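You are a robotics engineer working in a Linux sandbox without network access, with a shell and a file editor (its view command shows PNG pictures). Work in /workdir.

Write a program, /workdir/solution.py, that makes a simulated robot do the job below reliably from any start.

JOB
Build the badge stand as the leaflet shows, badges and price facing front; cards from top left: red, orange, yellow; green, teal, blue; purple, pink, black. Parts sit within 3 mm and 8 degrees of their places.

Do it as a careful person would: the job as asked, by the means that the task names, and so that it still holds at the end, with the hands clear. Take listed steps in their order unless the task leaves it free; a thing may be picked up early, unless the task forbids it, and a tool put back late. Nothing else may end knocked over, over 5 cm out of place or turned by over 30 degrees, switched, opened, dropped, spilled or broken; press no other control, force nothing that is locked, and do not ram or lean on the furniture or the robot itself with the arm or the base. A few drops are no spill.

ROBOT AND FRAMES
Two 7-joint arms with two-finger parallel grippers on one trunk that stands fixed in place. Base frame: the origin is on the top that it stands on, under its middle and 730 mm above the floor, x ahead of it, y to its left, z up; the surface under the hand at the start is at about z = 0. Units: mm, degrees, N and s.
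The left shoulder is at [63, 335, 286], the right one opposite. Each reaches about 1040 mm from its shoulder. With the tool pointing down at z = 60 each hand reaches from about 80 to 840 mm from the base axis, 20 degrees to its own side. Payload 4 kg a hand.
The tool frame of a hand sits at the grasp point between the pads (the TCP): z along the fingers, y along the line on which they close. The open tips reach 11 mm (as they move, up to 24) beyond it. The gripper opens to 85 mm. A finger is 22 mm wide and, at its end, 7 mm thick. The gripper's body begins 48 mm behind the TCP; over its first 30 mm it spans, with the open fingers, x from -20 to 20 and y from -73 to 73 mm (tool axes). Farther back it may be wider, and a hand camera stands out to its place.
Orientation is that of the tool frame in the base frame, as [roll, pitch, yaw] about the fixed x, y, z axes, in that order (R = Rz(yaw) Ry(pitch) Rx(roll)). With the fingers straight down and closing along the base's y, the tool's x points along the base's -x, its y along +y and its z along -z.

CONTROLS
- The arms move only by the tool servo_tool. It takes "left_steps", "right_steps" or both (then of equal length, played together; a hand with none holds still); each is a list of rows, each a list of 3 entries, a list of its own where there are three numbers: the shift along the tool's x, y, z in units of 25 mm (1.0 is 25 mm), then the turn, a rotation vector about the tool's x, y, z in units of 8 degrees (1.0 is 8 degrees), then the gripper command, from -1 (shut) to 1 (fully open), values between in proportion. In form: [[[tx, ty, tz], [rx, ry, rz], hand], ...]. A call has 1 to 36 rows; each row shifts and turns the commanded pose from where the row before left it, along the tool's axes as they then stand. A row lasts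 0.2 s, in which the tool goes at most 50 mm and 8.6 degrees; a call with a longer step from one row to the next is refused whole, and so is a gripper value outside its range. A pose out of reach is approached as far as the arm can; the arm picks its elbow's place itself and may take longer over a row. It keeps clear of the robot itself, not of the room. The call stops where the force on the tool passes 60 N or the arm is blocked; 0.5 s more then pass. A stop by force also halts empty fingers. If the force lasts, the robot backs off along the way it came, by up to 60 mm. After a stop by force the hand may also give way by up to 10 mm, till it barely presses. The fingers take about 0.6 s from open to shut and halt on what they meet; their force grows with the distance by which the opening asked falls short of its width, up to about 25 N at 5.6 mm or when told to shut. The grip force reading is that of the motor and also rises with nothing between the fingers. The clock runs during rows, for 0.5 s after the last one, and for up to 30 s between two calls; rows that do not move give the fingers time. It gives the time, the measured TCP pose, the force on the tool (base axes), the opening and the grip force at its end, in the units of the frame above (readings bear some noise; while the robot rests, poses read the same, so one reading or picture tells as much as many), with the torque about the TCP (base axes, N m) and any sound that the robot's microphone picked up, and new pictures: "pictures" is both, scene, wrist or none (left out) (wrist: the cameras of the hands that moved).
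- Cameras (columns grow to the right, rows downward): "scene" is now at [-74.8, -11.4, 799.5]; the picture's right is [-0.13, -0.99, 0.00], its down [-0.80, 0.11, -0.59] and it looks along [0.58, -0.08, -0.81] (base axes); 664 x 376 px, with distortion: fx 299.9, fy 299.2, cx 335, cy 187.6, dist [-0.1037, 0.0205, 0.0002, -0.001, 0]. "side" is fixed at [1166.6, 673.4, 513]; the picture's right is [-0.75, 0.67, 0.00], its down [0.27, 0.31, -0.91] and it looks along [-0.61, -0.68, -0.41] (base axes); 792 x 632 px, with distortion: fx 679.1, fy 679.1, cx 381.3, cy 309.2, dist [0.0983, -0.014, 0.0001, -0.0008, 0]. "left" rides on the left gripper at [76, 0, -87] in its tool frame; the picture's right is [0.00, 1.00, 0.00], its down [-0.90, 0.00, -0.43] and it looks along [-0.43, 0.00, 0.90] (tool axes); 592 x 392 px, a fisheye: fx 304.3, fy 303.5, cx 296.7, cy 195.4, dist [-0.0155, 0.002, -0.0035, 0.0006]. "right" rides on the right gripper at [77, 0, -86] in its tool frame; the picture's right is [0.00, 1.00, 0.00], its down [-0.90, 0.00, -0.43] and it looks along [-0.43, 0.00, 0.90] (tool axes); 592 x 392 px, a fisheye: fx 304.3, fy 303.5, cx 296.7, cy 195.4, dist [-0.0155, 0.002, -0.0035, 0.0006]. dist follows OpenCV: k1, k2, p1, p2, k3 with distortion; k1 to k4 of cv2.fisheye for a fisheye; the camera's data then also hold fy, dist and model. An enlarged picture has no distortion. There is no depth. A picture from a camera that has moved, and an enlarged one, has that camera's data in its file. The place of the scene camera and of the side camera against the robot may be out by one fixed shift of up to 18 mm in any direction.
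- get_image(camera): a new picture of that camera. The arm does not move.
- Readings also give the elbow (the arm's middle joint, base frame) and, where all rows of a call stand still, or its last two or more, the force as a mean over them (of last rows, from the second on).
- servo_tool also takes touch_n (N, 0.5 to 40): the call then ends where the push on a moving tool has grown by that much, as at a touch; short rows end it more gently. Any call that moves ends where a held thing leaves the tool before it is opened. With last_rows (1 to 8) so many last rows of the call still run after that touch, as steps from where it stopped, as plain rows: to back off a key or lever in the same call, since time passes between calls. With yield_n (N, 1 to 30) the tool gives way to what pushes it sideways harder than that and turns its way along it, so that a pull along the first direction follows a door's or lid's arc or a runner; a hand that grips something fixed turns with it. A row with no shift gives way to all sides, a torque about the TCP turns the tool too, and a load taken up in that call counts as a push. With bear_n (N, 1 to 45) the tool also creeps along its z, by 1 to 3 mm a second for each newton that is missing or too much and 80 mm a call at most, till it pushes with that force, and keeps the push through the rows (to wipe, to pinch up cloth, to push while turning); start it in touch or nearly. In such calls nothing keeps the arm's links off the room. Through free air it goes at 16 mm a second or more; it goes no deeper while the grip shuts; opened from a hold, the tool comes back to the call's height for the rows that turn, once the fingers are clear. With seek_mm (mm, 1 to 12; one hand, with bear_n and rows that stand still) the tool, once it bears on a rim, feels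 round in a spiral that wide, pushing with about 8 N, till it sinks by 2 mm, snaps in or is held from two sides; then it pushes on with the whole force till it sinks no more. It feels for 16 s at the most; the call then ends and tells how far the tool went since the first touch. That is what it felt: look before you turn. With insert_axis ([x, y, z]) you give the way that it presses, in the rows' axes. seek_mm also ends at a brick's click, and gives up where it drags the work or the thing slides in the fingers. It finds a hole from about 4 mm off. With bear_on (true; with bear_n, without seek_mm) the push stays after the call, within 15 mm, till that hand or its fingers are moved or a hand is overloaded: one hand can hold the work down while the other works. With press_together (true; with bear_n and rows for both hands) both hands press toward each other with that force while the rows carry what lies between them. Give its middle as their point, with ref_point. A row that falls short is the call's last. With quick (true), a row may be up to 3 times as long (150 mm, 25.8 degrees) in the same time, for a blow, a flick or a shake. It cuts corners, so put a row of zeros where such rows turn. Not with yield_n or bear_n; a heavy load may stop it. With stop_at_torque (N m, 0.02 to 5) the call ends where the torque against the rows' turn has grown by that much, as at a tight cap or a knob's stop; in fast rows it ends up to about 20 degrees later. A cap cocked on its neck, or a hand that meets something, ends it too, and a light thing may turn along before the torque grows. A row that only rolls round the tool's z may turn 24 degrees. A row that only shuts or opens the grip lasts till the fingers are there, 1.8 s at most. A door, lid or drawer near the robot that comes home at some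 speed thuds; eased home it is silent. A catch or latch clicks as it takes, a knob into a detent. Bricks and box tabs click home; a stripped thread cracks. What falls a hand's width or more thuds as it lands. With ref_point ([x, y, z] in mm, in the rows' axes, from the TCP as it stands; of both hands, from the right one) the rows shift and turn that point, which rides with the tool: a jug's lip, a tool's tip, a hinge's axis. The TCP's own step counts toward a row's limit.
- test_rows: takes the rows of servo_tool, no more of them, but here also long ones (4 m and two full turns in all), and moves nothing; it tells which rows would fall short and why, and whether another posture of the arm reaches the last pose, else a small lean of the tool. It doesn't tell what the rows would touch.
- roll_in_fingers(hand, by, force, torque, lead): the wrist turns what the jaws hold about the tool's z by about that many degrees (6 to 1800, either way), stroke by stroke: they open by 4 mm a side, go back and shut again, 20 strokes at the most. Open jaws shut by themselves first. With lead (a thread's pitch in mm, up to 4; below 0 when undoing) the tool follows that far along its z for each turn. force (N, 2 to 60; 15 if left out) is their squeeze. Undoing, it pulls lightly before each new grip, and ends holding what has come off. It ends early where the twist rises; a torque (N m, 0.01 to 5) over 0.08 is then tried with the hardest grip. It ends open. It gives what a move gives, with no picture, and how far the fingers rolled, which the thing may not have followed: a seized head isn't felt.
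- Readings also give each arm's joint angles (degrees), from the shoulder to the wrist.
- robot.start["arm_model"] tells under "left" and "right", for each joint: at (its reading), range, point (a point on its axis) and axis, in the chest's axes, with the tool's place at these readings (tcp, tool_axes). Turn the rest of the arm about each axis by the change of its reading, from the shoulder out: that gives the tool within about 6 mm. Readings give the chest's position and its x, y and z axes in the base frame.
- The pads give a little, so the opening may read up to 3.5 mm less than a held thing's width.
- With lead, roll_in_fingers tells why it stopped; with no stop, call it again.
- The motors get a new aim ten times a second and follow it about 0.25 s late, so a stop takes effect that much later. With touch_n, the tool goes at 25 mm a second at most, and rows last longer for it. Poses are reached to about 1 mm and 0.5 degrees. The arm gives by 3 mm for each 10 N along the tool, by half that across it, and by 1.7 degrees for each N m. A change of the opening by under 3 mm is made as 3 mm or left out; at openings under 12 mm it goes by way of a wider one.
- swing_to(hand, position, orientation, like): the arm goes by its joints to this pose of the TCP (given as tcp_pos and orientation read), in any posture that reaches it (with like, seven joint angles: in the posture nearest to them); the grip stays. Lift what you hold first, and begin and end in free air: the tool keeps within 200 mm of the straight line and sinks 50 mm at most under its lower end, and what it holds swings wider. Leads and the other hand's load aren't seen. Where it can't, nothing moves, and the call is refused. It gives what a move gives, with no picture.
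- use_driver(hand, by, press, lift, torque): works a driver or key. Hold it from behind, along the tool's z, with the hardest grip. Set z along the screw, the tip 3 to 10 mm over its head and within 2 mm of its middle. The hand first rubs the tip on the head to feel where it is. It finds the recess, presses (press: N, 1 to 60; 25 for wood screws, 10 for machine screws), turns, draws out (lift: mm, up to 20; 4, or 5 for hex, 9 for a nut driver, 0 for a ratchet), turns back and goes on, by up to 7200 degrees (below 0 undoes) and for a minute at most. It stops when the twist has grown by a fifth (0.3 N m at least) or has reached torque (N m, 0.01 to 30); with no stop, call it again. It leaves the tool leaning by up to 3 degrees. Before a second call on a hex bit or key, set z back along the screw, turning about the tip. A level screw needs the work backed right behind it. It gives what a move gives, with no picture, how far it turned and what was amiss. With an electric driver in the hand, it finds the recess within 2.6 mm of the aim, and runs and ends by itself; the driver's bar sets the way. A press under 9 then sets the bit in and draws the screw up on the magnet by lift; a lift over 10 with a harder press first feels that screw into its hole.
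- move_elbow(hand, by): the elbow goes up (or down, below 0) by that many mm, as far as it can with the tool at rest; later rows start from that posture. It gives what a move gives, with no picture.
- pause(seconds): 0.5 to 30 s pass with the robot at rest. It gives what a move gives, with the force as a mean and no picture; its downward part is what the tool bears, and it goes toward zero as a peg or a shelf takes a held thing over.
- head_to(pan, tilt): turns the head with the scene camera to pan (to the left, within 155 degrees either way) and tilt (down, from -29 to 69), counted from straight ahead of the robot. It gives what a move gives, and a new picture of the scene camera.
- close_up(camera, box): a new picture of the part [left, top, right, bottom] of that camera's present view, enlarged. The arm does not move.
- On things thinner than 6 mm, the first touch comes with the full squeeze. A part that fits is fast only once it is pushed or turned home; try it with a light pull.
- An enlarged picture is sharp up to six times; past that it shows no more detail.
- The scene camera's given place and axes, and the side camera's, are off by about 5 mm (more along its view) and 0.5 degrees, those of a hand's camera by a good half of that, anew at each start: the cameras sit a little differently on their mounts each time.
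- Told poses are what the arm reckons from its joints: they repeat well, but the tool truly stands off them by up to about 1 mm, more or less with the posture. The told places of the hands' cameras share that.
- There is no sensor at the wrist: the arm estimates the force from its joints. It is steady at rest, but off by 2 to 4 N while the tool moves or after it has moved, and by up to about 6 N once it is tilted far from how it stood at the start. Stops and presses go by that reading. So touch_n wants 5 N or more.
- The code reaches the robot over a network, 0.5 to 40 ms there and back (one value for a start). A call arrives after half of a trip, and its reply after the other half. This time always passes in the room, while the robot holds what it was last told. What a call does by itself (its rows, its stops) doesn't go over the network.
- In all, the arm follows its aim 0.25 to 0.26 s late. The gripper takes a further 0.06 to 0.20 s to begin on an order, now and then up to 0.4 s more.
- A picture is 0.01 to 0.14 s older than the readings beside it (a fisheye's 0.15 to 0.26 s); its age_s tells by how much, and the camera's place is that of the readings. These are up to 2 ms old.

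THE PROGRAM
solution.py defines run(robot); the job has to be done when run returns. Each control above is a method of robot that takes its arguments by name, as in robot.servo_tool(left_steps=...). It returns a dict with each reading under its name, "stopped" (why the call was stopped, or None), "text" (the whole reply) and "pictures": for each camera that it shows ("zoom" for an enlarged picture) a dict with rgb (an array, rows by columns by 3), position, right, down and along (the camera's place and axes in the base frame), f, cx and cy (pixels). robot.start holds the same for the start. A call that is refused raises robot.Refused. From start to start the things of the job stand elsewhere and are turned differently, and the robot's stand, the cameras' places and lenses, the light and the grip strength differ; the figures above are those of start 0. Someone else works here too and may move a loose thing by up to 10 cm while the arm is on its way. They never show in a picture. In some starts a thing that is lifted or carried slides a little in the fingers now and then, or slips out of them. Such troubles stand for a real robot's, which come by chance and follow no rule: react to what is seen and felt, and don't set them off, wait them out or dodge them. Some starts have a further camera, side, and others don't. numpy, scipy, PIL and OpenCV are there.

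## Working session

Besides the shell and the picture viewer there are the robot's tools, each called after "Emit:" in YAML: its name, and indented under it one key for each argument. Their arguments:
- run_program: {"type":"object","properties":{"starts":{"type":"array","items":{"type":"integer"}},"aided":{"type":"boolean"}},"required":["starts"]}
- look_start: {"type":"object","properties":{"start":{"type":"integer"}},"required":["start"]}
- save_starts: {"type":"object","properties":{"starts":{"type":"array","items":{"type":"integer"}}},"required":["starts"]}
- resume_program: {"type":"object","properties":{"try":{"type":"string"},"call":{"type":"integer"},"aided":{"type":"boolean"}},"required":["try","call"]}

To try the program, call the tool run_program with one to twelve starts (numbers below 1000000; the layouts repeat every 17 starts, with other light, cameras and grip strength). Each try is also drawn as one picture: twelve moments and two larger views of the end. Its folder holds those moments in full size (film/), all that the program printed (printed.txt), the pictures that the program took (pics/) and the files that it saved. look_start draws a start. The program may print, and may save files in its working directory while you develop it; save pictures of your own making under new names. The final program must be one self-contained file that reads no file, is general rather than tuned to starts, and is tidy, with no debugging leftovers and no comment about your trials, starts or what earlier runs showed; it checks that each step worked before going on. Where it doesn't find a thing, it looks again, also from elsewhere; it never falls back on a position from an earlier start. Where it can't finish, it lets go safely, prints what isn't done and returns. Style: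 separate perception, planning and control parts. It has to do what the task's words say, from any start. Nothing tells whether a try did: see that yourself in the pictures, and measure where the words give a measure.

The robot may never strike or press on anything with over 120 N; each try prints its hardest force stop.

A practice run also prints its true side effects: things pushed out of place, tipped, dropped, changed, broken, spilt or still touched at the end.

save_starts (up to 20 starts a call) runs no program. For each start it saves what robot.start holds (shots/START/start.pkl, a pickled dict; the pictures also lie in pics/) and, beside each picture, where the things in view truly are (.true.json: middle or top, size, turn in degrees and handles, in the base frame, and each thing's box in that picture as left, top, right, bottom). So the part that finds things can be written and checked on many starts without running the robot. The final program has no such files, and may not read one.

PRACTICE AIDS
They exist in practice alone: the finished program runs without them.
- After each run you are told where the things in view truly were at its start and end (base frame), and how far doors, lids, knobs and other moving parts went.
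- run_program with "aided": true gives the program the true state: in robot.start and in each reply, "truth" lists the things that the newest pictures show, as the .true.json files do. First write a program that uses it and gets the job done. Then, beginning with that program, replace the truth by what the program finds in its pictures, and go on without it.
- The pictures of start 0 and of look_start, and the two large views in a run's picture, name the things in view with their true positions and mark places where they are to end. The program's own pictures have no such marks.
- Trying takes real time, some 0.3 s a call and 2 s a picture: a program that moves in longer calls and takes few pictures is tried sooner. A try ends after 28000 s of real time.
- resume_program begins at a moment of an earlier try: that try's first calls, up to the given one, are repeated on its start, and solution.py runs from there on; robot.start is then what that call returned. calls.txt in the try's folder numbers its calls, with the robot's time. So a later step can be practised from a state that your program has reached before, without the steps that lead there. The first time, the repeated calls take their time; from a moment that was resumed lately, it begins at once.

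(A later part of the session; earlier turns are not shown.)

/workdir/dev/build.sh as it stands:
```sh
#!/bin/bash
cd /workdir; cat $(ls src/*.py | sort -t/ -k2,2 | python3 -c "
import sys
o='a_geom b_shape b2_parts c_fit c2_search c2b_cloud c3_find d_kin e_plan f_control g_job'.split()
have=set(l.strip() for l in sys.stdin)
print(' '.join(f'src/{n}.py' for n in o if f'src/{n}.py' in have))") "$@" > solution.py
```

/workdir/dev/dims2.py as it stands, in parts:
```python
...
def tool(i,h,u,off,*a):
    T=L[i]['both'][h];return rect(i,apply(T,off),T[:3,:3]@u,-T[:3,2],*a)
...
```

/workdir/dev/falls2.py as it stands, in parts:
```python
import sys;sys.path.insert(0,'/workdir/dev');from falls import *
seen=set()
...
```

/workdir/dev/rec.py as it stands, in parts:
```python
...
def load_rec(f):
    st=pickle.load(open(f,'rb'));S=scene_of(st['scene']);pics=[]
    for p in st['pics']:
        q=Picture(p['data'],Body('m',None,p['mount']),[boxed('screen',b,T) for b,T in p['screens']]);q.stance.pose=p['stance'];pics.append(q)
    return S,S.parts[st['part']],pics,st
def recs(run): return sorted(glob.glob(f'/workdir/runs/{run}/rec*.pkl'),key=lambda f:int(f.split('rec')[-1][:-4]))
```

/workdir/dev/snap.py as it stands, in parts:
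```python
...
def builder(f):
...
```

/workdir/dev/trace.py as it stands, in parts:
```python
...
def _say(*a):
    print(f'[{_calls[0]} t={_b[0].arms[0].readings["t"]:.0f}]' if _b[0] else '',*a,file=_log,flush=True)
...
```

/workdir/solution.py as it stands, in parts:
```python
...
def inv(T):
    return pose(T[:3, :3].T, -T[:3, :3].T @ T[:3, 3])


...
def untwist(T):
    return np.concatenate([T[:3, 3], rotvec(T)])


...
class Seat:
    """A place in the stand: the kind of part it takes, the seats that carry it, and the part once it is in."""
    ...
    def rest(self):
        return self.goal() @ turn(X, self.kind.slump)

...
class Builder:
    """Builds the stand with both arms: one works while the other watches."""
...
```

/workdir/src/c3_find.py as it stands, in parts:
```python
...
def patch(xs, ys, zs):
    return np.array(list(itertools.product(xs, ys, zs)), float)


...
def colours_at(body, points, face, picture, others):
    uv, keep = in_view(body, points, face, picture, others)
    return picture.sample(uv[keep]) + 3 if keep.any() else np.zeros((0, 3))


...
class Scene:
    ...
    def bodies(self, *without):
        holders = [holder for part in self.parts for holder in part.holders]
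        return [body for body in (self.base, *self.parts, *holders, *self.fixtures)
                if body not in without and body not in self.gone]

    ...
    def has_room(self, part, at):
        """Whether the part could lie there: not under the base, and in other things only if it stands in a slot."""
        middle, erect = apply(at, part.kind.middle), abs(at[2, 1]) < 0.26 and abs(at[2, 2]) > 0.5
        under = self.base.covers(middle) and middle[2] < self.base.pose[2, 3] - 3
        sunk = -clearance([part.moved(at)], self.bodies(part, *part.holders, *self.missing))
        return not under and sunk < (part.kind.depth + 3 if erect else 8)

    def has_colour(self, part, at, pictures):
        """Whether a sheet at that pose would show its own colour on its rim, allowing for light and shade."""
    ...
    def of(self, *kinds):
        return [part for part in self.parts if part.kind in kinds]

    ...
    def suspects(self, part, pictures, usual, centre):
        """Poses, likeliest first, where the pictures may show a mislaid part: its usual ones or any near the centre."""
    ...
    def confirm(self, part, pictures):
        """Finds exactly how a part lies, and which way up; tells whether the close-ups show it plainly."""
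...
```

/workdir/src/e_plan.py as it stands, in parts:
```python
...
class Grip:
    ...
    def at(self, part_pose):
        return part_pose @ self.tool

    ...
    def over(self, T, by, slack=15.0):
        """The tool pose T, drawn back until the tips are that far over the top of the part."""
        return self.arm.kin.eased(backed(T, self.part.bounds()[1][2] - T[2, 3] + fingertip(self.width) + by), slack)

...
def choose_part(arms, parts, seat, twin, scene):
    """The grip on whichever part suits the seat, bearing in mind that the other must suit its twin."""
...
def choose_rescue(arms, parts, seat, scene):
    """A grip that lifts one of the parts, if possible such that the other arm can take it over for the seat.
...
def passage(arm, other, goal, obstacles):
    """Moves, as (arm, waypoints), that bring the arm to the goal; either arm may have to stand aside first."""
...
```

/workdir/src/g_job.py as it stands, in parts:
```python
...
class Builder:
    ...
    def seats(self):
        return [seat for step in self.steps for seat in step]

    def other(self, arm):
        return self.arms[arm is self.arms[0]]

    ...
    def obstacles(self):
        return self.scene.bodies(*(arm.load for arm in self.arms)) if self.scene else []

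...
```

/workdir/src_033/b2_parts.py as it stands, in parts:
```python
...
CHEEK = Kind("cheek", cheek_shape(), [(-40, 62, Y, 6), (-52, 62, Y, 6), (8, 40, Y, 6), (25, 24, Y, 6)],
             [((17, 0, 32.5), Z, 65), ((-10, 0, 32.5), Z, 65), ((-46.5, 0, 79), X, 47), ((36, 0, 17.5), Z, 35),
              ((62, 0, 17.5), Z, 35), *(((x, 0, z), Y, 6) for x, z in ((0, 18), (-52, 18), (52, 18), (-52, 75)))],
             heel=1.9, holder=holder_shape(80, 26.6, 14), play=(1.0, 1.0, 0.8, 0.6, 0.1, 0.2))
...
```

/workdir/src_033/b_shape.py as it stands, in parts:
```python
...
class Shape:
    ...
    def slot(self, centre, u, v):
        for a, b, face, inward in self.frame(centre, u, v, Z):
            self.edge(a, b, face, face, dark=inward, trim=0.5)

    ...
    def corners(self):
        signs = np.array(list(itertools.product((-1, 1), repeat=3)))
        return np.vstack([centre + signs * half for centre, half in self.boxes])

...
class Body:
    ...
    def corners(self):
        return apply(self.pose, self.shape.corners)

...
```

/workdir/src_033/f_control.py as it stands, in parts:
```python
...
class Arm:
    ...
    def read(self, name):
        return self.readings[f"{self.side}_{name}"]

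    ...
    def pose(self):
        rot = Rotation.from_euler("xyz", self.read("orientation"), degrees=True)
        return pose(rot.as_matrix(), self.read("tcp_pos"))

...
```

```bash
cd /workdir && sed -i 's/part.kind.depth + 3 if erect else 8)/part.kind.depth + 3 if erect else 12)/' src/c3_find.py && python3 - <<'E'
import sys;sys.path.insert(0,'/workdir/dev');from ed import *
sub('/workdir/src/c3_find.py','"""Whether the part could lie there: not under the base, and in other things only if it stands in a slot."""','"""Whether the part could lie there: not under the base, and no deeper in other things than in its seat."""')
E
cat > /tmp/t3.py <<'E'
import sys,re,time;sys.path.insert(0,'/workdir/dev');from rec import *
from snap import builder
S,p,pics,st=load_rec('/workdir/runs/033_start89/way518.pkl');print(S.confirm(p,pics),p.pose[:3,2],S.has_colour(p,p.pose,pics))
f=[f for f in recs('033_start95') if 638<int(f.split('rec')[-1][:-4])<729][0];print(f)
S,p,pics,st=load_rec(f)
T=next(S.suspects(p,pics,st['usual'],st['region']));print(p.name,T[:3,3],T[:3,0])
B,st=builder('033_start91/seat01_130')
seat=B.seats[1];parts=[p for p in B.scene.of(CHEEK) if p not in [s.part for s in B.seats]]
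t=time.time();g=choose_part(B.arms,parts,seat,None,B.scene);print(g and (g.arm.side,g.tool[:3,3],g.at(g.part.gripped)[:3,2]),time.time()-t)
g=choose_rescue(B.arms,parts,seat,B.scene);print(g and (g.arm.side,g.width,g.tool[:3,3],g.at(g.part.gripped)[:3,2]),time.time()-t)
if g: g.arm.opening=g.opening;print(passage(g.arm,B.other(g.arm),g.over(g.at(g.part.gripped),50),B.obstacles()) is not None)
E
python3 /tmp/t3.py; cat dev/falls.py dev/falls2.py dev/cmp.py | head -90
```

```text
True [-0.52 -0.28 -0.81] False
/workdir/runs/033_start95/rec656.pkl
header [514.87  15.77 197.24] [0.01 1.   0.  ]
None 2.0745763778686523
('left', 47, array([-46.5 ,  -9.75,  79.  ]), array([ 0.31,  0.55, -0.78])) 4.81948709487915
True
import sys,re,time;sys.path.insert(0,'/workdir/dev');from snap import *
import itertools
def _v(s): return np.array([float(x) for x in s.split()])
def falls(pattern):
    for d in sorted(glob.glob(f'/workdir/runs/{pattern}*')):
        lost=None
        for l in open(d+'/trace.txt',errors='ignore'):
            m=re.search(r'LOOKING for .*(lost\d+)',l)
            if m: lost=m.group(1)
            m=re.search(r'FOUND (.*?) \[(.*?)\] x \[(.*?)\] z \[(.*?)\]',l)
            if m and lost: yield d.split('/')[-1]+'/'+lost,m.group(1),_v(m.group(2)),_v(m.group(3)),_v(m.group(4))
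def setup(f,name,mid,x,z):
    B,st=builder(f);S=B.scene;p=S.parts[st['lost'][0]];seat=B.seats[st['lost'][1]] if st['lost'][1]>=0 else B.homes[p]
    z=unit(z);x=unit(x-z*(x@z));p.pose=pose(np.array([x,np.cross(z,x),z]).T,mid)@shift(*-p.kind.middle)
    for a in B.arms: a.aim=parked(a);a.load=None;a.opening=85
    return B,S,p,seat
if __name__=='__main__':
    for c in falls(sys.argv[1]):
        if len(sys.argv)>2 and not any(k in c[0]+c[1] for k in sys.argv[2].split(',')): continue
        B,S,p,seat=setup(*c);t=time.time()
        if not S.base.covers(p.corners(),-10).any() and '-a' not in sys.argv: continue
        d=choose_grip(B.arms,p,seat,S);gr=d or choose_rescue(B.arms,[p],seat,S)
        h=gr and not d and next(hand_overs(gr,B.other(gr.arm),seat,S),None)
        print(c[0],c[1],c[2].round(),'z',c[4],'built',sum(bool(s.part) for s in B.seats),'|','DIRECT' if d else 'NONE' if not gr else f'w{gr.width} o{gr.opening} tip{apply(gr.tool,Z*fingertip(gr.width)).round()} lean{180-tilt_of(gr.at(p.pose)):.0f} pass{bool(h)}',f'{time.time()-t:.0f}s',flush=True)
import sys;sys.path.insert(0,'/workdir/dev');from falls import *
seen=set()
for pat in sys.argv[1].split(','):
  for c in falls(pat):
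    key=(c[0].split('/')[0],c[1],tuple((c[2]/6).round()))
    if key in seen: continue
    seen.add(key)
    try: B,S,p,seat=setup(*c)
    except Exception as e: continue
    if not all(seat.carriers()): continue
    t=time.time()
    d=choose_grip(B.arms,p,seat,S)
    if d: continue
    gr=choose_rescue(B.arms,[p],seat,S)
    h=gr and next(hand_overs(gr,B.other(gr.arm),seat,S),None)
    print(c[0],c[1],c[2].round(),'z',c[4],'|','NONE' if not gr else f'w{gr.width} tip{apply(gr.tool,Z*fingertip(gr.width)).round()} lean{180-tilt_of(gr.at(p.pose)):.0f} pass{bool(h)}',f'#{time.time()-t:.0f}s',flush=True)
a=open('/tmp/before.txt').read().splitlines();b=open('/tmp/after.txt').read().splitlines()
for x,y in zip(a,b):
    if x.split('#')[0]!=y.split('#')[0]: print(x,'=>',y.split('|')[1])
print(max(int(y.split('#')[1][:-1]) for y in b))
```

```bash
cd /workdir && cat > /tmp/t4.py <<'E'
import sys,re,time,os;sys.path.insert(0,'/workdir/dev');from rec import *
for run in sorted(glob.glob('/workdir/runs/03*')+glob.glob('/workdir/runs/029*')):
    if not os.path.exists(run+'/trace.txt') or run.endswith('start95'): continue
    L=open(run+'/trace.txt').read().splitlines()
    for f in sorted(glob.glob(run+'/way*.pkl'),key=lambda f:int(f.split('way')[-1][:-4])):
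        c=int(f.split('way')[-1][:-4])
        S,p,pics,st=load_rec(f)
        if p.colour is None: continue
        l=[x for x in L if x.startswith(f'[{c} ') and 'wayup' in x]
        width,front,top=np.abs(p.shape.corners[:8]).max(0)
        rim=patch(np.linspace(5-width,width-5,12),[0],(3.5,top-3.5))
        seen=np.vstack([colours_at(p,rim+front*face,face,q,S.bodies(p)) for face in(-Y,Y) for q in pics])
        if not len(seen): continue
        m=np.median(seen,0);r=np.log(m/p.colour);lv=r.mean()
        dev=np.abs(r-r[1]).max()/(0.2+0.08*abs(lv))
        if dev>.6 or lv>.5 or 'True' not in l[0]: print(f[14:],p.name,len(pics),l[0].split('wayup')[1][:6],m.round(),p.colour.round(),'level %.2f dev %.2f'%(lv,dev))
E
python3 /tmp/t4.py
```

```text
029_start69/way443.pkl yellow card 2  True  [101.  83.  21.] [192. 150.  48.] level -0.68 dev 0.82
030_start72/way515.pkl yellow card 2  True  [136. 100.  26.] [200. 145.  43.] level -0.42 dev 0.64
033_start89/way423.pkl orange card 2  True  [93. 47. 16.] [197.  99.  42.] level -0.83 dev 0.85
033_start89/way518.pkl yellow card 2  True  [99. 75. 18.] [174. 132.  40.] level -0.64 dev 0.99
033_start90/way774.pkl black card 5  False [41. 35. 27.] [47. 41. 38.] level -0.21 dev 0.90
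033_start90/way805.pkl black card 5  False [56. 78. 56.] [47. 41. 38.] level 0.41 dev 2.03
033_start90/way820.pkl black card 5  False [21. 17. 15.] [47. 41. 38.] level -0.86 dev 0.33
033_start90/way847.pkl black card 5  True  [159. 135. 112.] [47. 41. 38.] level 1.17 dev 0.39
```

```bash
cd /workdir && cat > dev/alarms.py <<'E'


# dev only: false alarms after seating, so that parts are looked for at their seats and set in again
PATIENCE=3300.0
_al={};_ar=[None]
_V=Builder.verify
def _verify(self,part,seat,pictures):
    if _ar[0] is None: _ar[0]=np.random.default_rng(1+int(self.arms[0].robot.start['pictures']['right']['rgb'].sum())%100000)
    r=_V(self,part,seat,pictures)
    if r and seat.name not in _al and seat in self.seats:
        _al[seat.name]=0
        if _ar[0].random()<ALARM_P.get(seat.kind.name,0):
            _al[seat.name]=1;seat.part=None;_say(' ALARM',seat.name);return False
    return r
Builder.verify=_verify
_TK=Seat.take
def _take(self,part,*a):
    r=_TK(self,part,*a)
    if _al.get(self.name)==1:
        _al[self.name]=0;_say(' ALARM2 take was',r,untwist(inv(self.rest())@part.pose));self.part=None;return False
    return r
Seat.take=_take
ALARM_P={'cheek':.12,'plain rail':.12,'drilled rail':.2,'card':.02,'dowel':.25,'header':.6,'price slate':.3}
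DROP_P={'cheek':.05,'plain rail':.1,'drilled rail':.1,'card':.09,'dowel':.1,'header':.15,'price slate':.2}
LEAN_P=.02
E
dev/build.sh dev/trace.py dev/drops.py dev/alarms.py && python3 -c "import ast;ast.parse(open('solution.py').read())" && python3 -c "import solution"
```

```text
(no output)
```

Emit:
run_program:
  starts: [100,101,102,103,104,105,106,107,108,109,110,111]
  aided: true

```text
start 100: the program ran to its end; ended at 1913 s after 574 calls; force stops 0; side effects: wb cheek1 on the floor; picture: runs/034_start100/film.png
truly, at the start (base frame, mm): stepped cheek middle [775.0, -45.0, 57.0], turned 90.0 degrees; stepped cheek middle [775.0, 125.0, 57.0], turned 90.0 degrees; plain rail middle [710.0, -366.0, 11.0], turned 0.0 degrees; plain rail middle [625.0, -267.0, 20.0], turned 180.0 degrees; drilled rail middle [625.0, -212.0, 20.0], turned 180.0 degrees; dowel post middle [775.0, 255.0, 61.0], turned 90.0 degrees; dowel post middle [775.0, 325.0, 61.0], turned 90.0 degrees; header sign middle [625.0, -322.0, 30.0], turned 180.0 degrees; price slate middle [710.0, 320.0, 25.0], turned 90.0 degrees; red badge card middle [613.0, 220.0, 44.0], turned 90.0 degrees; orange badge card middle [713.0, 220.0, 44.0], turned 90.0 degrees; yellow badge card middle [513.0, 320.0, 44.0], turned 90.0 degrees; green badge card middle [663.0, 220.0, 44.0], turned 90.0 degrees; teal badge card middle [563.0, 220.0, 44.0], turned 90.0 degrees; blue badge card middle [563.0, 320.0, 44.0], turned 90.0 degrees; purple badge card middle [513.0, 220.0, 44.0], turned 90.0 degrees
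truly, at the end (base frame, mm): stepped cheek middle [609.0, -83.0, 66.0], turned 180.0 degrees; stepped cheek middle [947.0, 305.0, -727.0], turned 88.0 degrees; plain rail middle [710.0, -366.0, 11.0], turned 0.0 degrees; plain rail middle [625.0, -267.0, 20.0], turned 180.0 degrees; drilled rail middle [625.0, -212.0, 20.0], turned 180.0 degrees; dowel post middle [775.0, 255.0, 61.0], turned 90.0 degrees; dowel post middle [775.0, 325.0, 61.0], turned 90.0 degrees; header sign middle [625.0, -322.0, 30.0], turned 180.0 degrees; price slate middle [695.0, 15.0, 36.0], turned 90.0 degrees; red badge card middle [614.0, 220.0, 44.0], turned 90.0 degrees; orange badge card middle [714.0, 220.0, 44.0], turned 90.0 degrees; yellow badge card middle [514.0, 320.0, 44.0], turned 90.0 degrees; green badge card middle [664.0, 220.0, 44.0], turned 90.0 degrees; teal badge card middle [564.0, 220.0, 44.0], turned 90.0 degrees; blue badge card middle [564.0, 320.0, 44.0], turned 90.0 degrees; purple badge card middle [514.0, 220.0, 44.0], turned 90.0 degrees
the cheek slipped out of the fingers
the cheek is not to be seen
the cheek is still missing
the cheek is not to be seen
the cheek is still missing
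the cheek is not to be seen
the price slate slipped out of the fingers
not done: right cheek, low rail, middle rail, top rail, red card, orange card, yellow card, green card, teal card, blue card, purple card, pink card, black card, left dowel, right dowel, header

start 101: the program ran to its end; ended at 2485 s after 1042 calls; force stops 0; side effects: none; picture: runs/034_start101/film.png
truly, at the start (base frame, mm): stepped cheek middle [725.0, -45.0, 57.0], turned 90.0 degrees; stepped cheek middle [725.0, 125.0, 57.0], turned 90.0 degrees; plain rail middle [575.0, -157.0, 20.0], turned 180.0 degrees; plain rail middle [626.0, -263.0, 20.0], turned -6.0 degrees; drilled rail middle [575.0, -212.0, 20.0], turned 180.0 degrees; dowel post middle [725.0, 255.0, 61.0], turned 90.0 degrees; dowel post middle [725.0, 325.0, 61.0], turned 90.0 degrees; header sign middle [575.0, -322.0, 30.0], turned 180.0 degrees; price slate middle [660.0, 320.0, 25.0], turned 90.0 degrees; red badge card middle [563.0, 220.0, 44.0], turned 90.0 degrees; orange badge card middle [663.0, 220.0, 44.0], turned 90.0 degrees; yellow badge card middle [463.0, 320.0, 44.0], turned 90.0 degrees; green badge card middle [613.0, 220.0, 44.0], turned 90.0 degrees; teal badge card middle [513.0, 220.0, 44.0], turned 90.0 degrees; blue badge card middle [513.0, 320.0, 44.0], turned 90.0 degrees; purple badge card middle [463.0, 220.0, 44.0], turned 90.0 degrees
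truly, at the end (base frame, mm): stepped cheek middle [559.0, -83.0, 66.0], turned -180.0 degrees; stepped cheek middle [559.0, 113.0, 66.0], turned 180.0 degrees; plain rail middle [605.0, 15.0, 53.0], turned 90.0 degrees; plain rail middle [559.0, 14.0, 83.0], turned -90.0 degrees; drilled rail middle [513.0, 15.0, 113.0], turned 90.0 degrees; dowel post middle [513.0, -99.0, 160.0], turned 90.0 degrees; dowel post middle [513.0, 129.0, 160.0], turned 90.0 degrees; header sign middle [513.0, 15.0, 217.0], turned -90.0 degrees; price slate middle [645.0, 15.0, 36.0], turned 90.0 degrees; red badge card middle [519.0, -47.0, 148.0], turned 90.0 degrees; orange badge card middle [519.0, 15.0, 148.0], turned 90.0 degrees; yellow badge card middle [518.0, 77.0, 148.0], turned 90.0 degrees; green badge card middle [564.0, -48.0, 118.0], turned 90.0 degrees; teal badge card middle [564.0, 15.0, 118.0], turned 90.0 degrees; blue badge card middle [564.0, 76.0, 118.0], turned 90.0 degrees; purple badge card middle [610.0, -48.0, 88.0], turned 90.0 degrees
the red card was dropped for practice
the teal card was dropped for practice
the teal card slipped out of the fingers
the teal card had to be shifted
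the black card was dropped for practice
the header is not where it was
the header slipped out of the fingers
the header does not seem to sit right
the price slate does not seem to sit right
the stand is built

start 102: the program ran to its end; ended at 1626 s after 762 calls; force stops 0; side effects: none; picture: runs/034_start102/film.png
truly, at the start (base frame, mm): stepped cheek middle [725.0, -45.0, 57.0], turned 90.0 degrees; stepped cheek middle [725.0, 125.0, 57.0], turned 90.0 degrees; plain rail middle [575.0, -157.0, 20.0], turned 180.0 degrees; plain rail middle [575.0, -267.0, 20.0], turned 180.0 degrees; drilled rail middle [575.0, -212.0, 20.0], turned 180.0 degrees; dowel post middle [725.0, 255.0, 61.0], turned 90.0 degrees; dowel post middle [725.0, 325.0, 61.0], turned 90.0 degrees; header sign middle [575.0, -322.0, 30.0], turned 180.0 degrees; price slate middle [660.0, 320.0, 25.0], turned 90.0 degrees; red badge card middle [563.0, 220.0, 44.0], turned 90.0 degrees; orange badge card middle [663.0, 220.0, 44.0], turned 90.0 degrees; yellow badge card middle [463.0, 320.0, 44.0], turned 90.0 degrees; green badge card middle [613.0, 220.0, 44.0], turned 90.0 degrees; teal badge card middle [513.0, 220.0, 44.0], turned 90.0 degrees; blue badge card middle [513.0, 320.0, 44.0], turned 90.0 degrees; purple badge card middle [463.0, 220.0, 44.0], turned 90.0 degrees
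truly, at the end (base frame, mm): stepped cheek middle [560.0, -83.0, 66.0], turned -180.0 degrees; stepped cheek middle [560.0, 113.0, 66.0], turned -180.0 degrees; plain rail middle [560.0, 15.0, 83.0], turned -90.0 degrees; plain rail middle [606.0, 15.0, 53.0], turned 90.0 degrees; drilled rail middle [514.0, 14.0, 113.0], turned -90.0 degrees; dowel post middle [514.0, 128.0, 160.0], turned 97.0 degrees; dowel post middle [513.0, -100.0, 160.0], turned 90.0 degrees; header sign middle [514.0, 14.0, 217.0], turned -90.0 degrees; price slate middle [645.0, 15.0, 36.0], turned 90.0 degrees; red badge card middle [519.0, -47.0, 148.0], turned 90.0 degrees; orange badge card middle [519.0, 15.0, 148.0], turned 90.0 degrees; yellow badge card middle [520.0, 76.0, 148.0], turned 90.0 degrees; green badge card middle [566.0, -47.0, 118.0], turned 90.0 degrees; teal badge card middle [566.0, 15.0, 118.0], turned 90.0 degrees; blue badge card middle [565.0, 77.0, 118.0], turned 90.0 degrees; purple badge card middle [611.0, -47.0, 88.0], turned 90.0 degrees
the plain rail was dropped for practice
the plain rail was dropped for practice
the dowel does not seem to sit right
the header does not seem to sit right
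the stand is built

start 103: the program ran to its end; ended at 1496 s after 751 calls; force stops 0; side effects: none; picture: runs/034_start103/film.png
truly, at the start (base frame, mm): stepped cheek middle [725.0, -45.0, 57.0], turned 90.0 degrees; stepped cheek middle [725.0, 125.0, 57.0], turned 90.0 degrees; plain rail middle [575.0, -157.0, 20.0], turned 180.0 degrees; plain rail middle [575.0, -267.0, 20.0], turned 180.0 degrees; drilled rail middle [575.0, -212.0, 20.0], turned 180.0 degrees; dowel post middle [725.0, 255.0, 61.0], turned 90.0 degrees; dowel post middle [725.0, 325.0, 61.0], turned 90.0 degrees; header sign middle [575.0, -322.0, 30.0], turned 180.0 degrees; price slate middle [660.0, 320.0, 25.0], turned 90.0 degrees; red badge card middle [563.0, 220.0, 44.0], turned 90.0 degrees; orange badge card middle [663.0, 220.0, 44.0], turned 90.0 degrees; yellow badge card middle [463.0, 320.0, 44.0], turned 90.0 degrees; green badge card middle [613.0, 220.0, 44.0], turned 90.0 degrees; teal badge card middle [513.0, 220.0, 44.0], turned 90.0 degrees; blue badge card middle [513.0, 320.0, 44.0], turned 90.0 degrees; purple badge card middle [463.0, 220.0, 44.0], turned 90.0 degrees
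truly, at the end (base frame, mm): stepped cheek middle [561.0, -83.0, 66.0], turned -180.0 degrees; stepped cheek middle [559.0, 113.0, 66.0], turned -180.0 degrees; plain rail middle [560.0, 15.0, 83.0], turned 90.0 degrees; plain rail middle [606.0, 15.0, 53.0], turned -89.0 degrees; drilled rail middle [514.0, 15.0, 113.0], turned 90.0 degrees; dowel post middle [513.0, 129.0, 160.0], turned 91.0 degrees; dowel post middle [515.0, -99.0, 160.0], turned 90.0 degrees; header sign middle [513.0, 15.0, 217.0], turned 91.0 degrees; price slate middle [645.0, 14.0, 36.0], turned 90.0 degrees; red badge card middle [520.0, -48.0, 148.0], turned 90.0 degrees; orange badge card middle [519.0, 14.0, 148.0], turned 90.0 degrees; yellow badge card middle [519.0, 76.0, 148.0], turned 90.0 degrees; green badge card middle [566.0, -48.0, 118.0], turned 90.0 degrees; teal badge card middle [566.0, 14.0, 118.0], turned 90.0 degrees; blue badge card middle [565.0, 76.0, 118.0], turned 90.0 degrees; purple badge card middle [612.0, -47.0, 88.0], turned 91.0 degrees
the cheek does not seem to sit right
the plain rail was dropped for practice
the plain rail is not where it was
the drilled rail does not seem to sit right
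the stand is built

start 104: the program ran to its end; ended at 2567 s after 1113 calls; force stops 0; side effects: none; picture: runs/034_start104/film.png
truly, at the start (base frame, mm): stepped cheek middle [725.0, -45.0, 57.0], turned 90.0 degrees; stepped cheek middle [725.0, 125.0, 57.0], turned 90.0 degrees; plain rail middle [575.0, -157.0, 20.0], turned 180.0 degrees; plain rail middle [575.0, -267.0, 20.0], turned 180.0 degrees; drilled rail middle [575.0, -212.0, 20.0], turned 180.0 degrees; dowel post middle [725.0, 255.0, 61.0], turned 90.0 degrees; dowel post middle [725.0, 325.0, 61.0], turned 90.0 degrees; header sign middle [575.0, -322.0, 30.0], turned 180.0 degrees; price slate middle [660.0, 320.0, 25.0], turned 90.0 degrees; red badge card middle [563.0, 220.0, 44.0], turned 90.0 degrees; orange badge card middle [663.0, 220.0, 44.0], turned 90.0 degrees; yellow badge card middle [463.0, 320.0, 44.0], turned 90.0 degrees; green badge card middle [613.0, 220.0, 44.0], turned 90.0 degrees; teal badge card middle [513.0, 220.0, 44.0], turned 90.0 degrees; blue badge card middle [513.0, 320.0, 44.0], turned 90.0 degrees; purple badge card middle [463.0, 220.0, 44.0], turned 90.0 degrees
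truly, at the end (base frame, mm): stepped cheek middle [560.0, -83.0, 66.0], turned 180.0 degrees; stepped cheek middle [560.0, 113.0, 66.0], turned -180.0 degrees; plain rail middle [560.0, 15.0, 83.0], turned -90.0 degrees; plain rail middle [605.0, 14.0, 53.0], turned -90.0 degrees; drilled rail middle [514.0, 15.0, 113.0], turned -90.0 degrees; dowel post middle [514.0, 129.0, 160.0], turned 89.0 degrees; dowel post middle [514.0, -99.0, 160.0], turned 79.0 degrees; header sign middle [514.0, 15.0, 217.0], turned 90.0 degrees; price slate middle [645.0, 15.0, 36.0], turned 90.0 degrees; red badge card middle [519.0, -47.0, 148.0], turned 90.0 degrees; orange badge card middle [519.0, 14.0, 148.0], turned 90.0 degrees; yellow badge card middle [519.0, 77.0, 148.0], turned 90.0 degrees; green badge card middle [566.0, -47.0, 118.0], turned 90.0 degrees; teal badge card middle [565.0, 15.0, 118.0], turned 90.0 degrees; blue badge card middle [565.0, 77.0, 118.0], turned 90.0 degrees; purple badge card middle [611.0, -48.0, 88.0], turned 90.0 degrees
the black card was dropped for practice
the dowel does not seem to sit right
the dowel was dropped for practice
the header was dropped for practice
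the blue card could not be passed on
the header does not seem to sit right
the price slate does not seem to sit right
the stand is built

start 105: the program ran to its end; ended at 1572 s after 759 calls; force stops 0; side effects: none; picture: runs/034_start105/film.png
truly, at the start (base frame, mm): stepped cheek middle [725.0, -45.0, 57.0], turned 90.0 degrees; stepped cheek middle [725.0, 125.0, 57.0], turned 90.0 degrees; plain rail middle [575.0, -157.0, 20.0], turned 180.0 degrees; plain rail middle [575.0, -267.0, 20.0], turned 180.0 degrees; drilled rail middle [575.0, -212.0, 20.0], turned 180.0 degrees; dowel post middle [725.0, 255.0, 61.0], turned 90.0 degrees; dowel post middle [725.0, 325.0, 61.0], turned 90.0 degrees; header sign middle [575.0, -322.0, 30.0], turned 180.0 degrees; price slate middle [660.0, 320.0, 25.0], turned 90.0 degrees; red badge card middle [563.0, 220.0, 44.0], turned 90.0 degrees; orange badge card middle [663.0, 220.0, 44.0], turned 90.0 degrees; yellow badge card middle [463.0, 320.0, 44.0], turned 90.0 degrees; green badge card middle [613.0, 220.0, 44.0], turned 90.0 degrees; teal badge card middle [513.0, 220.0, 44.0], turned 90.0 degrees; blue badge card middle [513.0, 320.0, 44.0], turned 90.0 degrees; purple badge card middle [463.0, 220.0, 44.0], turned 90.0 degrees
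truly, at the end (base frame, mm): stepped cheek middle [560.0, -83.0, 66.0], turned 180.0 degrees; stepped cheek middle [560.0, 113.0, 66.0], turned 180.0 degrees; plain rail middle [559.0, 15.0, 83.0], turned 90.0 degrees; plain rail middle [606.0, 15.0, 53.0], turned 90.0 degrees; drilled rail middle [514.0, 15.0, 113.0], turned -90.0 degrees; dowel post middle [514.0, -99.0, 160.0], turned 90.0 degrees; dowel post middle [515.0, 128.0, 160.0], turned -106.0 degrees; header sign middle [515.0, 15.0, 217.0], turned -90.0 degrees; price slate middle [645.0, 15.0, 36.0], turned 90.0 degrees; red badge card middle [520.0, -48.0, 148.0], turned 90.0 degrees; orange badge card middle [520.0, 15.0, 148.0], turned 90.0 degrees; yellow badge card middle [520.0, 76.0, 148.0], turned 90.0 degrees; green badge card middle [565.0, -47.0, 118.0], turned 90.0 degrees; teal badge card middle [565.0, 15.0, 118.0], turned 90.0 degrees; blue badge card middle [565.0, 77.0, 118.0], turned 90.0 degrees; purple badge card middle [611.0, -47.0, 88.0], turned 90.0 degrees
the plain rail does not seem to sit right
the blue card does not seem to sit right
the blue card was dropped for practice
the dowel was dropped for practice
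the stand is built

start 106: the program ran to its end; ended at 2354 s after 1063 calls; force stops 0; side effects: none; picture: runs/034_start106/film.png
truly, at the start (base frame, mm): stepped cheek middle [725.0, -45.0, 57.0], turned 90.0 degrees; stepped cheek middle [725.0, 125.0, 57.0], turned 90.0 degrees; plain rail middle [575.0, -157.0, 20.0], turned 180.0 degrees; plain rail middle [575.0, -267.0, 20.0], turned 180.0 degrees; drilled rail middle [575.0, -212.0, 20.0], turned 180.0 degrees; dowel post middle [725.0, 255.0, 61.0], turned 90.0 degrees; dowel post middle [725.0, 325.0, 61.0], turned 90.0 degrees; header sign middle [639.0, -325.0, 30.0], turned 7.0 degrees; price slate middle [660.0, 320.0, 25.0], turned 90.0 degrees; red badge card middle [563.0, 220.0, 44.0], turned 90.0 degrees; orange badge card middle [663.0, 220.0, 44.0], turned 90.0 degrees; yellow badge card middle [463.0, 320.0, 44.0], turned 90.0 degrees; green badge card middle [613.0, 220.0, 44.0], turned 90.0 degrees; teal badge card middle [513.0, 220.0, 44.0], turned 90.0 degrees; blue badge card middle [513.0, 320.0, 44.0], turned 90.0 degrees; purple badge card middle [463.0, 220.0, 44.0], turned 90.0 degrees
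truly, at the end (base frame, mm): stepped cheek middle [560.0, -83.0, 66.0], turned -180.0 degrees; stepped cheek middle [560.0, 113.0, 66.0], turned -180.0 degrees; plain rail middle [606.0, 15.0, 53.0], turned -90.0 degrees; plain rail middle [560.0, 15.0, 83.0], turned -90.0 degrees; drilled rail middle [514.0, 15.0, 113.0], turned 90.0 degrees; dowel post middle [513.0, 129.0, 160.0], turned 90.0 degrees; dowel post middle [514.0, -99.0, 160.0], turned 18.0 degrees; header sign middle [514.0, 15.0, 217.0], turned -90.0 degrees; price slate middle [645.0, 14.0, 36.0], turned 90.0 degrees; red badge card middle [519.0, -47.0, 148.0], turned 90.0 degrees; orange badge card middle [519.0, 15.0, 148.0], turned 90.0 degrees; yellow badge card middle [519.0, 77.0, 148.0], turned 90.0 degrees; green badge card middle [566.0, -48.0, 118.0], turned 90.0 degrees; teal badge card middle [566.0, 14.0, 118.0], turned 90.0 degrees; blue badge card middle [565.0, 76.0, 118.0], turned 90.0 degrees; purple badge card middle [612.0, -46.0, 88.0], turned 90.0 degrees
the cheek was dropped for practice
the cheek does not come up
the plain rail does not seem to sit right
the plain rail was dropped for practice
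the drilled rail does not seem to sit right
the purple card was dropped for practice
the dowel slipped out of the fingers
the header does not seem to sit right
the stand is built

start 107: the simulator could not run this start; take another

start 108: the program ran to its end; ended at 2577 s after 1243 calls; force stops 0; side effects: none; picture: runs/034_start108/film.png
truly, at the start (base frame, mm): stepped cheek middle [725.0, -45.0, 57.0], turned 90.0 degrees; stepped cheek middle [725.0, 125.0, 57.0], turned 90.0 degrees; plain rail middle [575.0, -157.0, 20.0], turned 180.0 degrees; plain rail middle [575.0, -267.0, 20.0], turned 180.0 degrees; drilled rail middle [575.0, -212.0, 20.0], turned 180.0 degrees; dowel post middle [725.0, 255.0, 61.0], turned 90.0 degrees; dowel post middle [725.0, 325.0, 61.0], turned 90.0 degrees; header sign middle [575.0, -322.0, 30.0], turned 180.0 degrees; price slate middle [660.0, 320.0, 25.0], turned 90.0 degrees; red badge card middle [563.0, 220.0, 44.0], turned 90.0 degrees; orange badge card middle [663.0, 220.0, 44.0], turned 90.0 degrees; yellow badge card middle [463.0, 320.0, 44.0], turned 90.0 degrees; green badge card middle [613.0, 220.0, 44.0], turned 90.0 degrees; teal badge card middle [513.0, 220.0, 44.0], turned 90.0 degrees; blue badge card middle [513.0, 320.0, 44.0], turned 90.0 degrees; purple badge card middle [463.0, 220.0, 44.0], turned 90.0 degrees
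truly, at the end (base frame, mm): stepped cheek middle [559.0, -83.0, 66.0], turned 180.0 degrees; stepped cheek middle [559.0, 113.0, 66.0], turned 180.0 degrees; plain rail middle [560.0, 14.0, 83.0], turned -90.0 degrees; plain rail middle [606.0, 15.0, 53.0], turned -90.0 degrees; drilled rail middle [513.0, 15.0, 113.0], turned -90.0 degrees; dowel post middle [513.0, 129.0, 160.0], turned 102.0 degrees; dowel post middle [513.0, -99.0, 160.0], turned 90.0 degrees; header sign middle [513.0, 16.0, 217.0], turned -90.0 degrees; price slate middle [645.0, 15.0, 36.0], turned 90.0 degrees; red badge card middle [518.0, -47.0, 148.0], turned 90.0 degrees; orange badge card middle [519.0, 15.0, 148.0], turned 90.0 degrees; yellow badge card middle [519.0, 77.0, 148.0], turned 90.0 degrees; green badge card middle [565.0, -48.0, 118.0], turned 90.0 degrees; teal badge card middle [565.0, 14.0, 118.0], turned 90.0 degrees; blue badge card middle [565.0, 76.0, 118.0], turned 90.0 degrees; purple badge card middle [611.0, -47.0, 88.0], turned 90.0 degrees
the cheek does not seem to sit right
the cheek does not seem to sit right
the plain rail was dropped for practice
the plain rail does not seem to sit right
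the plain rail was dropped for practice
the red card was dropped for practice
the red card lies too deep in the stand
the dowel does not seem to sit right
the stand is built

start 109: the program ran to its end; ended at 1743 s after 812 calls; force stops 0; side effects: none; picture: runs/034_start109/film.png
truly, at the start (base frame, mm): stepped cheek middle [725.0, -45.0, 57.0], turned 90.0 degrees; stepped cheek middle [725.0, 125.0, 57.0], turned 90.0 degrees; plain rail middle [448.0, 48.0, 20.0], turned 89.0 degrees; plain rail middle [612.0, -264.0, 20.0], turned 4.0 degrees; drilled rail middle [575.0, -212.0, 20.0], turned 180.0 degrees; dowel post middle [725.0, 255.0, 61.0], turned 90.0 degrees; dowel post middle [725.0, 325.0, 61.0], turned 90.0 degrees; header sign middle [575.0, -322.0, 30.0], turned 180.0 degrees; price slate middle [660.0, 320.0, 25.0], turned 90.0 degrees; red badge card middle [563.0, 220.0, 44.0], turned 90.0 degrees; orange badge card middle [663.0, 220.0, 44.0], turned 90.0 degrees; yellow badge card middle [463.0, 320.0, 44.0], turned 90.0 degrees; green badge card middle [613.0, 220.0, 44.0], turned 90.0 degrees; teal badge card middle [513.0, 220.0, 44.0], turned 90.0 degrees; blue badge card middle [513.0, 320.0, 44.0], turned 90.0 degrees; purple badge card middle [463.0, 220.0, 44.0], turned 90.0 degrees
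truly, at the end (base frame, mm): stepped cheek middle [560.0, -83.0, 66.0], turned -180.0 degrees; stepped cheek middle [560.0, 113.0, 66.0], turned -180.0 degrees; plain rail middle [606.0, 15.0, 53.0], turned -90.0 degrees; plain rail middle [560.0, 15.0, 83.0], turned -90.0 degrees; drilled rail middle [514.0, 15.0, 113.0], turned 90.0 degrees; dowel post middle [515.0, -99.0, 160.0], turned 70.0 degrees; dowel post middle [514.0, 129.0, 160.0], turned 90.0 degrees; header sign middle [515.0, 14.0, 217.0], turned 90.0 degrees; price slate middle [645.0, 15.0, 36.0], turned 90.0 degrees; red badge card middle [520.0, -48.0, 148.0], turned 90.0 degrees; orange badge card middle [520.0, 14.0, 148.0], turned 90.0 degrees; yellow badge card middle [520.0, 76.0, 148.0], turned 90.0 degrees; green badge card middle [565.0, -47.0, 118.0], turned 90.0 degrees; teal badge card middle [565.0, 14.0, 118.0], turned 90.0 degrees; blue badge card middle [565.0, 76.0, 118.0], turned 90.0 degrees; purple badge card middle [611.0, -47.0, 88.0], turned 90.0 degrees
the plain rail does not seem to sit right
the blue card was dropped for practice
the right arm finds no way
the right arm finds no way
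the blue card is not where it was
the blue card slipped out of the fingers
the header does not seem to sit right
the stand is built

start 110: the program ran to its end; ended at 3442 s after 1622 calls; force stops 0; side effects: none; picture: runs/034_start110/film.png
truly, at the start (base frame, mm): stepped cheek middle [725.0, -45.0, 57.0], turned 90.0 degrees; stepped cheek middle [725.0, 125.0, 57.0], turned 90.0 degrees; plain rail middle [575.0, -157.0, 20.0], turned 180.0 degrees; plain rail middle [575.0, -267.0, 20.0], turned 180.0 degrees; drilled rail middle [575.0, -212.0, 20.0], turned 180.0 degrees; dowel post middle [725.0, 255.0, 61.0], turned 90.0 degrees; dowel post middle [725.0, 325.0, 61.0], turned 90.0 degrees; header sign middle [575.0, -322.0, 30.0], turned 180.0 degrees; price slate middle [660.0, 320.0, 25.0], turned 90.0 degrees; red badge card middle [563.0, 220.0, 44.0], turned 90.0 degrees; orange badge card middle [663.0, 220.0, 44.0], turned 90.0 degrees; yellow badge card middle [463.0, 320.0, 44.0], turned 90.0 degrees; green badge card middle [613.0, 220.0, 44.0], turned 90.0 degrees; teal badge card middle [513.0, 220.0, 44.0], turned 90.0 degrees; blue badge card middle [513.0, 320.0, 44.0], turned 90.0 degrees; purple badge card middle [463.0, 220.0, 44.0], turned 90.0 degrees
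truly, at the end (base frame, mm): stepped cheek middle [560.0, -83.0, 66.0], turned 180.0 degrees; stepped cheek middle [560.0, 113.0, 66.0], turned 180.0 degrees; plain rail middle [560.0, 15.0, 83.0], turned 90.0 degrees; plain rail middle [606.0, 15.0, 53.0], turned -90.0 degrees; drilled rail middle [532.0, 9.0, 115.0], turned 80.0 degrees; dowel post middle [725.0, 255.0, 61.0], turned 90.0 degrees; dowel post middle [520.0, -210.0, 61.0], turned 8.0 degrees; header sign middle [575.0, -323.0, 30.0], turned 180.0 degrees; price slate middle [660.0, 320.0, 25.0], turned 90.0 degrees; red badge card middle [482.0, -49.0, 32.0], turned 90.0 degrees; orange badge card middle [534.0, 16.0, 32.0], turned 87.0 degrees; yellow badge card middle [483.0, 80.0, 32.0], turned 90.0 degrees; green badge card middle [565.0, -47.0, 118.0], turned 90.0 degrees; teal badge card middle [565.0, 14.0, 118.0], turned 90.0 degrees; blue badge card middle [566.0, 76.0, 118.0], turned 90.0 degrees; purple badge card middle [611.0, -47.0, 88.0], turned 90.0 degrees
the plain rail was dropped for practice
the dowel does not seem to sit right
the header was dropped for practice
the dowel did not go in
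the dowel was dropped for practice
the dowel did not go in
the dowel did not go in
the dowel did not go in
the dowel did not go in
the dowel did not go in
the dowel did not go in
the dowel did not go in
stopping: the search for the dowel takes too long
not done: left dowel, right dowel, header, price slate

start 111: the program ran to its end; ended at 1956 s after 866 calls; force stops 0; side effects: none; picture: runs/034_start111/film.png
truly, at the start (base frame, mm): stepped cheek middle [725.0, -45.0, 57.0], turned 90.0 degrees; stepped cheek middle [725.0, 125.0, 57.0], turned 90.0 degrees; plain rail middle [575.0, -157.0, 20.0], turned 180.0 degrees; plain rail middle [575.0, -267.0, 20.0], turned 180.0 degrees; drilled rail middle [575.0, -212.0, 20.0], turned 180.0 degrees; dowel post middle [725.0, 255.0, 61.0], turned 90.0 degrees; dowel post middle [725.0, 325.0, 61.0], turned 90.0 degrees; header sign middle [640.0, -322.0, 30.0], turned 176.0 degrees; price slate middle [660.0, 320.0, 25.0], turned 90.0 degrees; red badge card middle [563.0, 220.0, 44.0], turned 90.0 degrees; orange badge card middle [663.0, 220.0, 44.0], turned 90.0 degrees; yellow badge card middle [463.0, 320.0, 44.0], turned 90.0 degrees; green badge card middle [613.0, 220.0, 44.0], turned 90.0 degrees; teal badge card middle [513.0, 220.0, 44.0], turned 90.0 degrees; blue badge card middle [513.0, 320.0, 44.0], turned 90.0 degrees; purple badge card middle [463.0, 220.0, 44.0], turned 90.0 degrees
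truly, at the end (base frame, mm): stepped cheek middle [559.0, -83.0, 66.0], turned 180.0 degrees; stepped cheek middle [560.0, 113.0, 66.0], turned -180.0 degrees; plain rail middle [559.0, 14.0, 83.0], turned -90.0 degrees; plain rail middle [606.0, 14.0, 53.0], turned 90.0 degrees; drilled rail middle [514.0, 14.0, 113.0], turned -90.0 degrees; dowel post middle [514.0, 128.0, 160.0], turned -172.0 degrees; dowel post middle [514.0, -100.0, 160.0], turned 90.0 degrees; header sign middle [513.0, 14.0, 217.0], turned -90.0 degrees; price slate middle [645.0, 14.0, 36.0], turned 90.0 degrees; red badge card middle [519.0, -48.0, 148.0], turned 90.0 degrees; orange badge card middle [519.0, 14.0, 148.0], turned 90.0 degrees; yellow badge card middle [519.0, 76.0, 148.0], turned 90.0 degrees; green badge card middle [565.0, -48.0, 118.0], turned 90.0 degrees; teal badge card middle [565.0, 14.0, 118.0], turned 90.0 degrees; blue badge card middle [565.0, 77.0, 118.0], turned 90.0 degrees; purple badge card middle [611.0, -48.0, 88.0], turned 90.0 degrees
the green card was dropped for practice
the pink card does not seem to sit right
the dowel slipped out of the fingers
the header does not seem to sit right
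the price slate was dropped for practice
the price slate could not be passed on
the stand is built
```

```bash
cd /workdir; grep -v "fit[0-9]" runs/034_start100/trace.txt | sed -n 1,60p | cut -c1-220 | tail -42; sed -n 60,80p runs/034_start100/calls.txt; ls runs/034_start100/film
```

```text
[43 t=134]    inspect price slate [708.67 320.12] 90 [0.24 0.25 0.26] 
[45 t=137]    inspect card [508.49 219.46] 90 [0.54 0.4  0.73] 
[45 t=137]    inspect card [508.99 319.86] 90 [1.15 1.   0.39] 
[45 t=137] SURVEY [array([ 1.12,  1.66, -0.74, -0.05,  0.  ,  0.01]), array([-1.36,  2.28,  1.33,  0.07, -0.28,  0.15])] [617.85  15.13  28.96] header(623,-322,9,0) plain rail(709,-366,-0,-0) drilled rail(624,-212,9,-0) 
[45 t=137] SEAT left cheek
[45 t=137]  pick left [773.85 -44.8    8.81] tool [-52.58   0.    86.12] lean 50 w 6 open 21.0
[52 t=156]   held w 6.1 f 40.5 J [  1.  80. -32.  24. -19.  73.  88.]
[55 t=165]    err True 2 [-1.91  0.33 12.39  0.31  0.21 -0.41]
[60 t=174]    err True 3 [-0.11  0.22  4.26  0.06  0.19  0.09]
[61 t=176]   call left stop: stopped in row 8 (left hand): the force on the tool changed  pos [554.6 -82.4 115.5] F [0.2 0.4 0.6] w 6.1
[63 t=186]   pressed 0 True [ -0.09  -0.4  -10.26  -0.39  -0.21   0.05] F [ 0.8 -0.1  0.4]
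[68 t=191]    err True 2 [ -0.49  -0.24 -11.11   0.08  -0.01   0.08]
[68 t=191] DONE left cheek [-0.49 -0.24 -0.11  0.08 -0.01  0.08] TRUE stepped cheek [609.0, -83.0, 66.0] yaw 180.0 tilt 0 z [18.0, 113.0]
[68 t=191] SEAT right cheek
[68 t=191]  pick left [773.84 125.09   9.04] tool [-54.85   0.    87.96] lean 10 w 6 open 21.0
[70 t=201]   ELBOW left [  68.   44.   16.   98.   74.   32. -123.] [  58.   43.    0.   99.   83.   41. -127.]
[70 t=201]   call left stop: out of reach pos [556.  -82.2 151.9] F [ 0.8 -0.7  0.3] w 20.8
[77 t=217]   held w 6.1 f 40.8 J [  7.  77.  -9.   6.  -1.  96. -99.]
[78 t=218] TROUBLE in reach Dropped the cheek slipped out of the fingers
[78 t=218] TROUBLE in install Dropped the cheek slipped out of the fingers
[78 t=218]  LOOKING for cheek [783.29 123.39 129.99] lost78
[79 t=221]   text: heard: thud
[96 t=267]    plausible 7 -103/0.22 -165/0.16 -69/0.17 -163/0.16 -76/0.18 -80/0.17 -172/0.15 -171/0.16
[96 t=267]    plausible 7 -54/0.31 -69/0.27 -61/0.29 -62/0.29 -67/0.29 -51/0.31 -90/0.24 -24/0.36 -80/0.26 -61/0.28 -76/0.28 -23/0.36
[111 t=338]   ELBOW right [  4.  16.  18.  84.  -5.  81. -75.] [ -9.  16.   0.  84.  -0.  80. -81.]
[111 t=338]   call right stop: out of reach pos [ 480.  -400.2  330.6] F [-0.3  0.3 -1. ] w 85.1
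[116 t=353]    plausible 7 -101/0.22 -164/0.16 -75/0.18 -159/0.16 -84/0.17 -74/0.20 -168/0.16 -162/0.16
[116 t=353]    plausible 7 -66/0.29 -64/0.29 -46/0.33 -72/0.27 -44/0.33 -68/0.29 -48/0.32 -37/0.30 -76/0.26 -73/0.26 -52/0.31 -34/0.35
[132 t=419]    plausible 7 -7/0.34 -79/0.21 -34/0.11 -72/0.23 -33/0.17 -29/0.18 -60/0.25 -51/0.25
[132 t=419]    plausible 7 8/0.42 -7/0.38 -32/0.34 -34/0.34 -55/0.28 -76/0.25 -22/0.36 -50/0.30 -36/0.30 -86/0.23 -82/0.25 -117/0.19
[149 t=498]    plausible 7 -15/0.31 -53/0.24 -3/0.37 -61/0.24 2/0.42 -8/0.32 -47/0.25 -47/0.27
[149 t=498]    plausible 7 -44/0.32 -75/0.28 -47/0.31 -24/0.36 -78/0.24 -94/0.22 -54/0.29 -67/0.27 -54/0.30 -65/0.27 -84/0.24 -62/0.27
[152 t=532]   ELBOW left [ 18.  18.  38.  84. -11.  82. -69.] [-10.  16.   0.  84.   0.  81. -80.]
[152 t=532]   call left stop: out of reach pos [481.  400.2 330.8] F [ 0.4 -0.1 -0.2] w 85.1
[167 t=562]   ELBOW right [ 14.  17.  33.  84.  -9.  81. -71.] [ -9.  16.   0.  84.  -0.  80. -81.]
[167 t=562]   call right stop: out of reach pos [ 480.  -399.9  330. ] F [1.6 1.5 0.7] w 85.1
[170 t=571]    plausible 7 0/0.40 -82/0.19 -132/0.16 -86/0.18 -130/0.19 -125/0.18 -70/0.23 -67/0.23
[170 t=571]    plausible 7 (29, 0.52, [556.0, 323.0, 10.0]) -0/0.34 4/0.41 64/0.56 73/0.62 -15/0.36 -11/0.37 -73/0.24 13/0.29 8/0.32 -42/0.25 -32/0.26 4/0.41
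[171 t=603]   ELBOW left [  9.  16.  26.  84.  -7.  81. -73.] [-10.  16.   0.  84.  -0.  81. -80.]
[171 t=603]   call left stop: out of reach pos [480.8 399.3 330.4] F [ 0.7  0.5 -0.2] w 85.1
[181 t=628]   NOREACH right 1
[184 t=637]   SWING right [-10.  16.   0.  83.  -0.  81. -80.] [ -9.  16.   0.  84.  -0.  81. -81.]
60 173.6 s close_up
61 176.4 s servo_tool
62 184.1 s servo_tool
63 186.5 s servo_tool
64 187.4 s servo_tool
65 188.9 s servo_tool
66 191.3 s servo_tool
67 191.3 s close_up
68 191.4 s close_up
69 198.5 s servo_tool
70 201.1 s move_elbow
71 205.6 s servo_tool
72 205.7 s close_up
73 206.7 s servo_tool
74 209.2 s servo_tool
75 210.6 s servo_tool
76 214.9 s servo_tool
77 216.6 s servo_tool
78 218.5 s servo_tool
79 221.1 s servo_tool
80 221.1 s close_up
00_0s.png
01_54s.png
02_96s.png
03_176s.png
04_250s.png
05_410s.png
06_560s.png
07_800s.png
08_1136s.png
09_1426s.png
10_1688s.png
11_1913s.png
```

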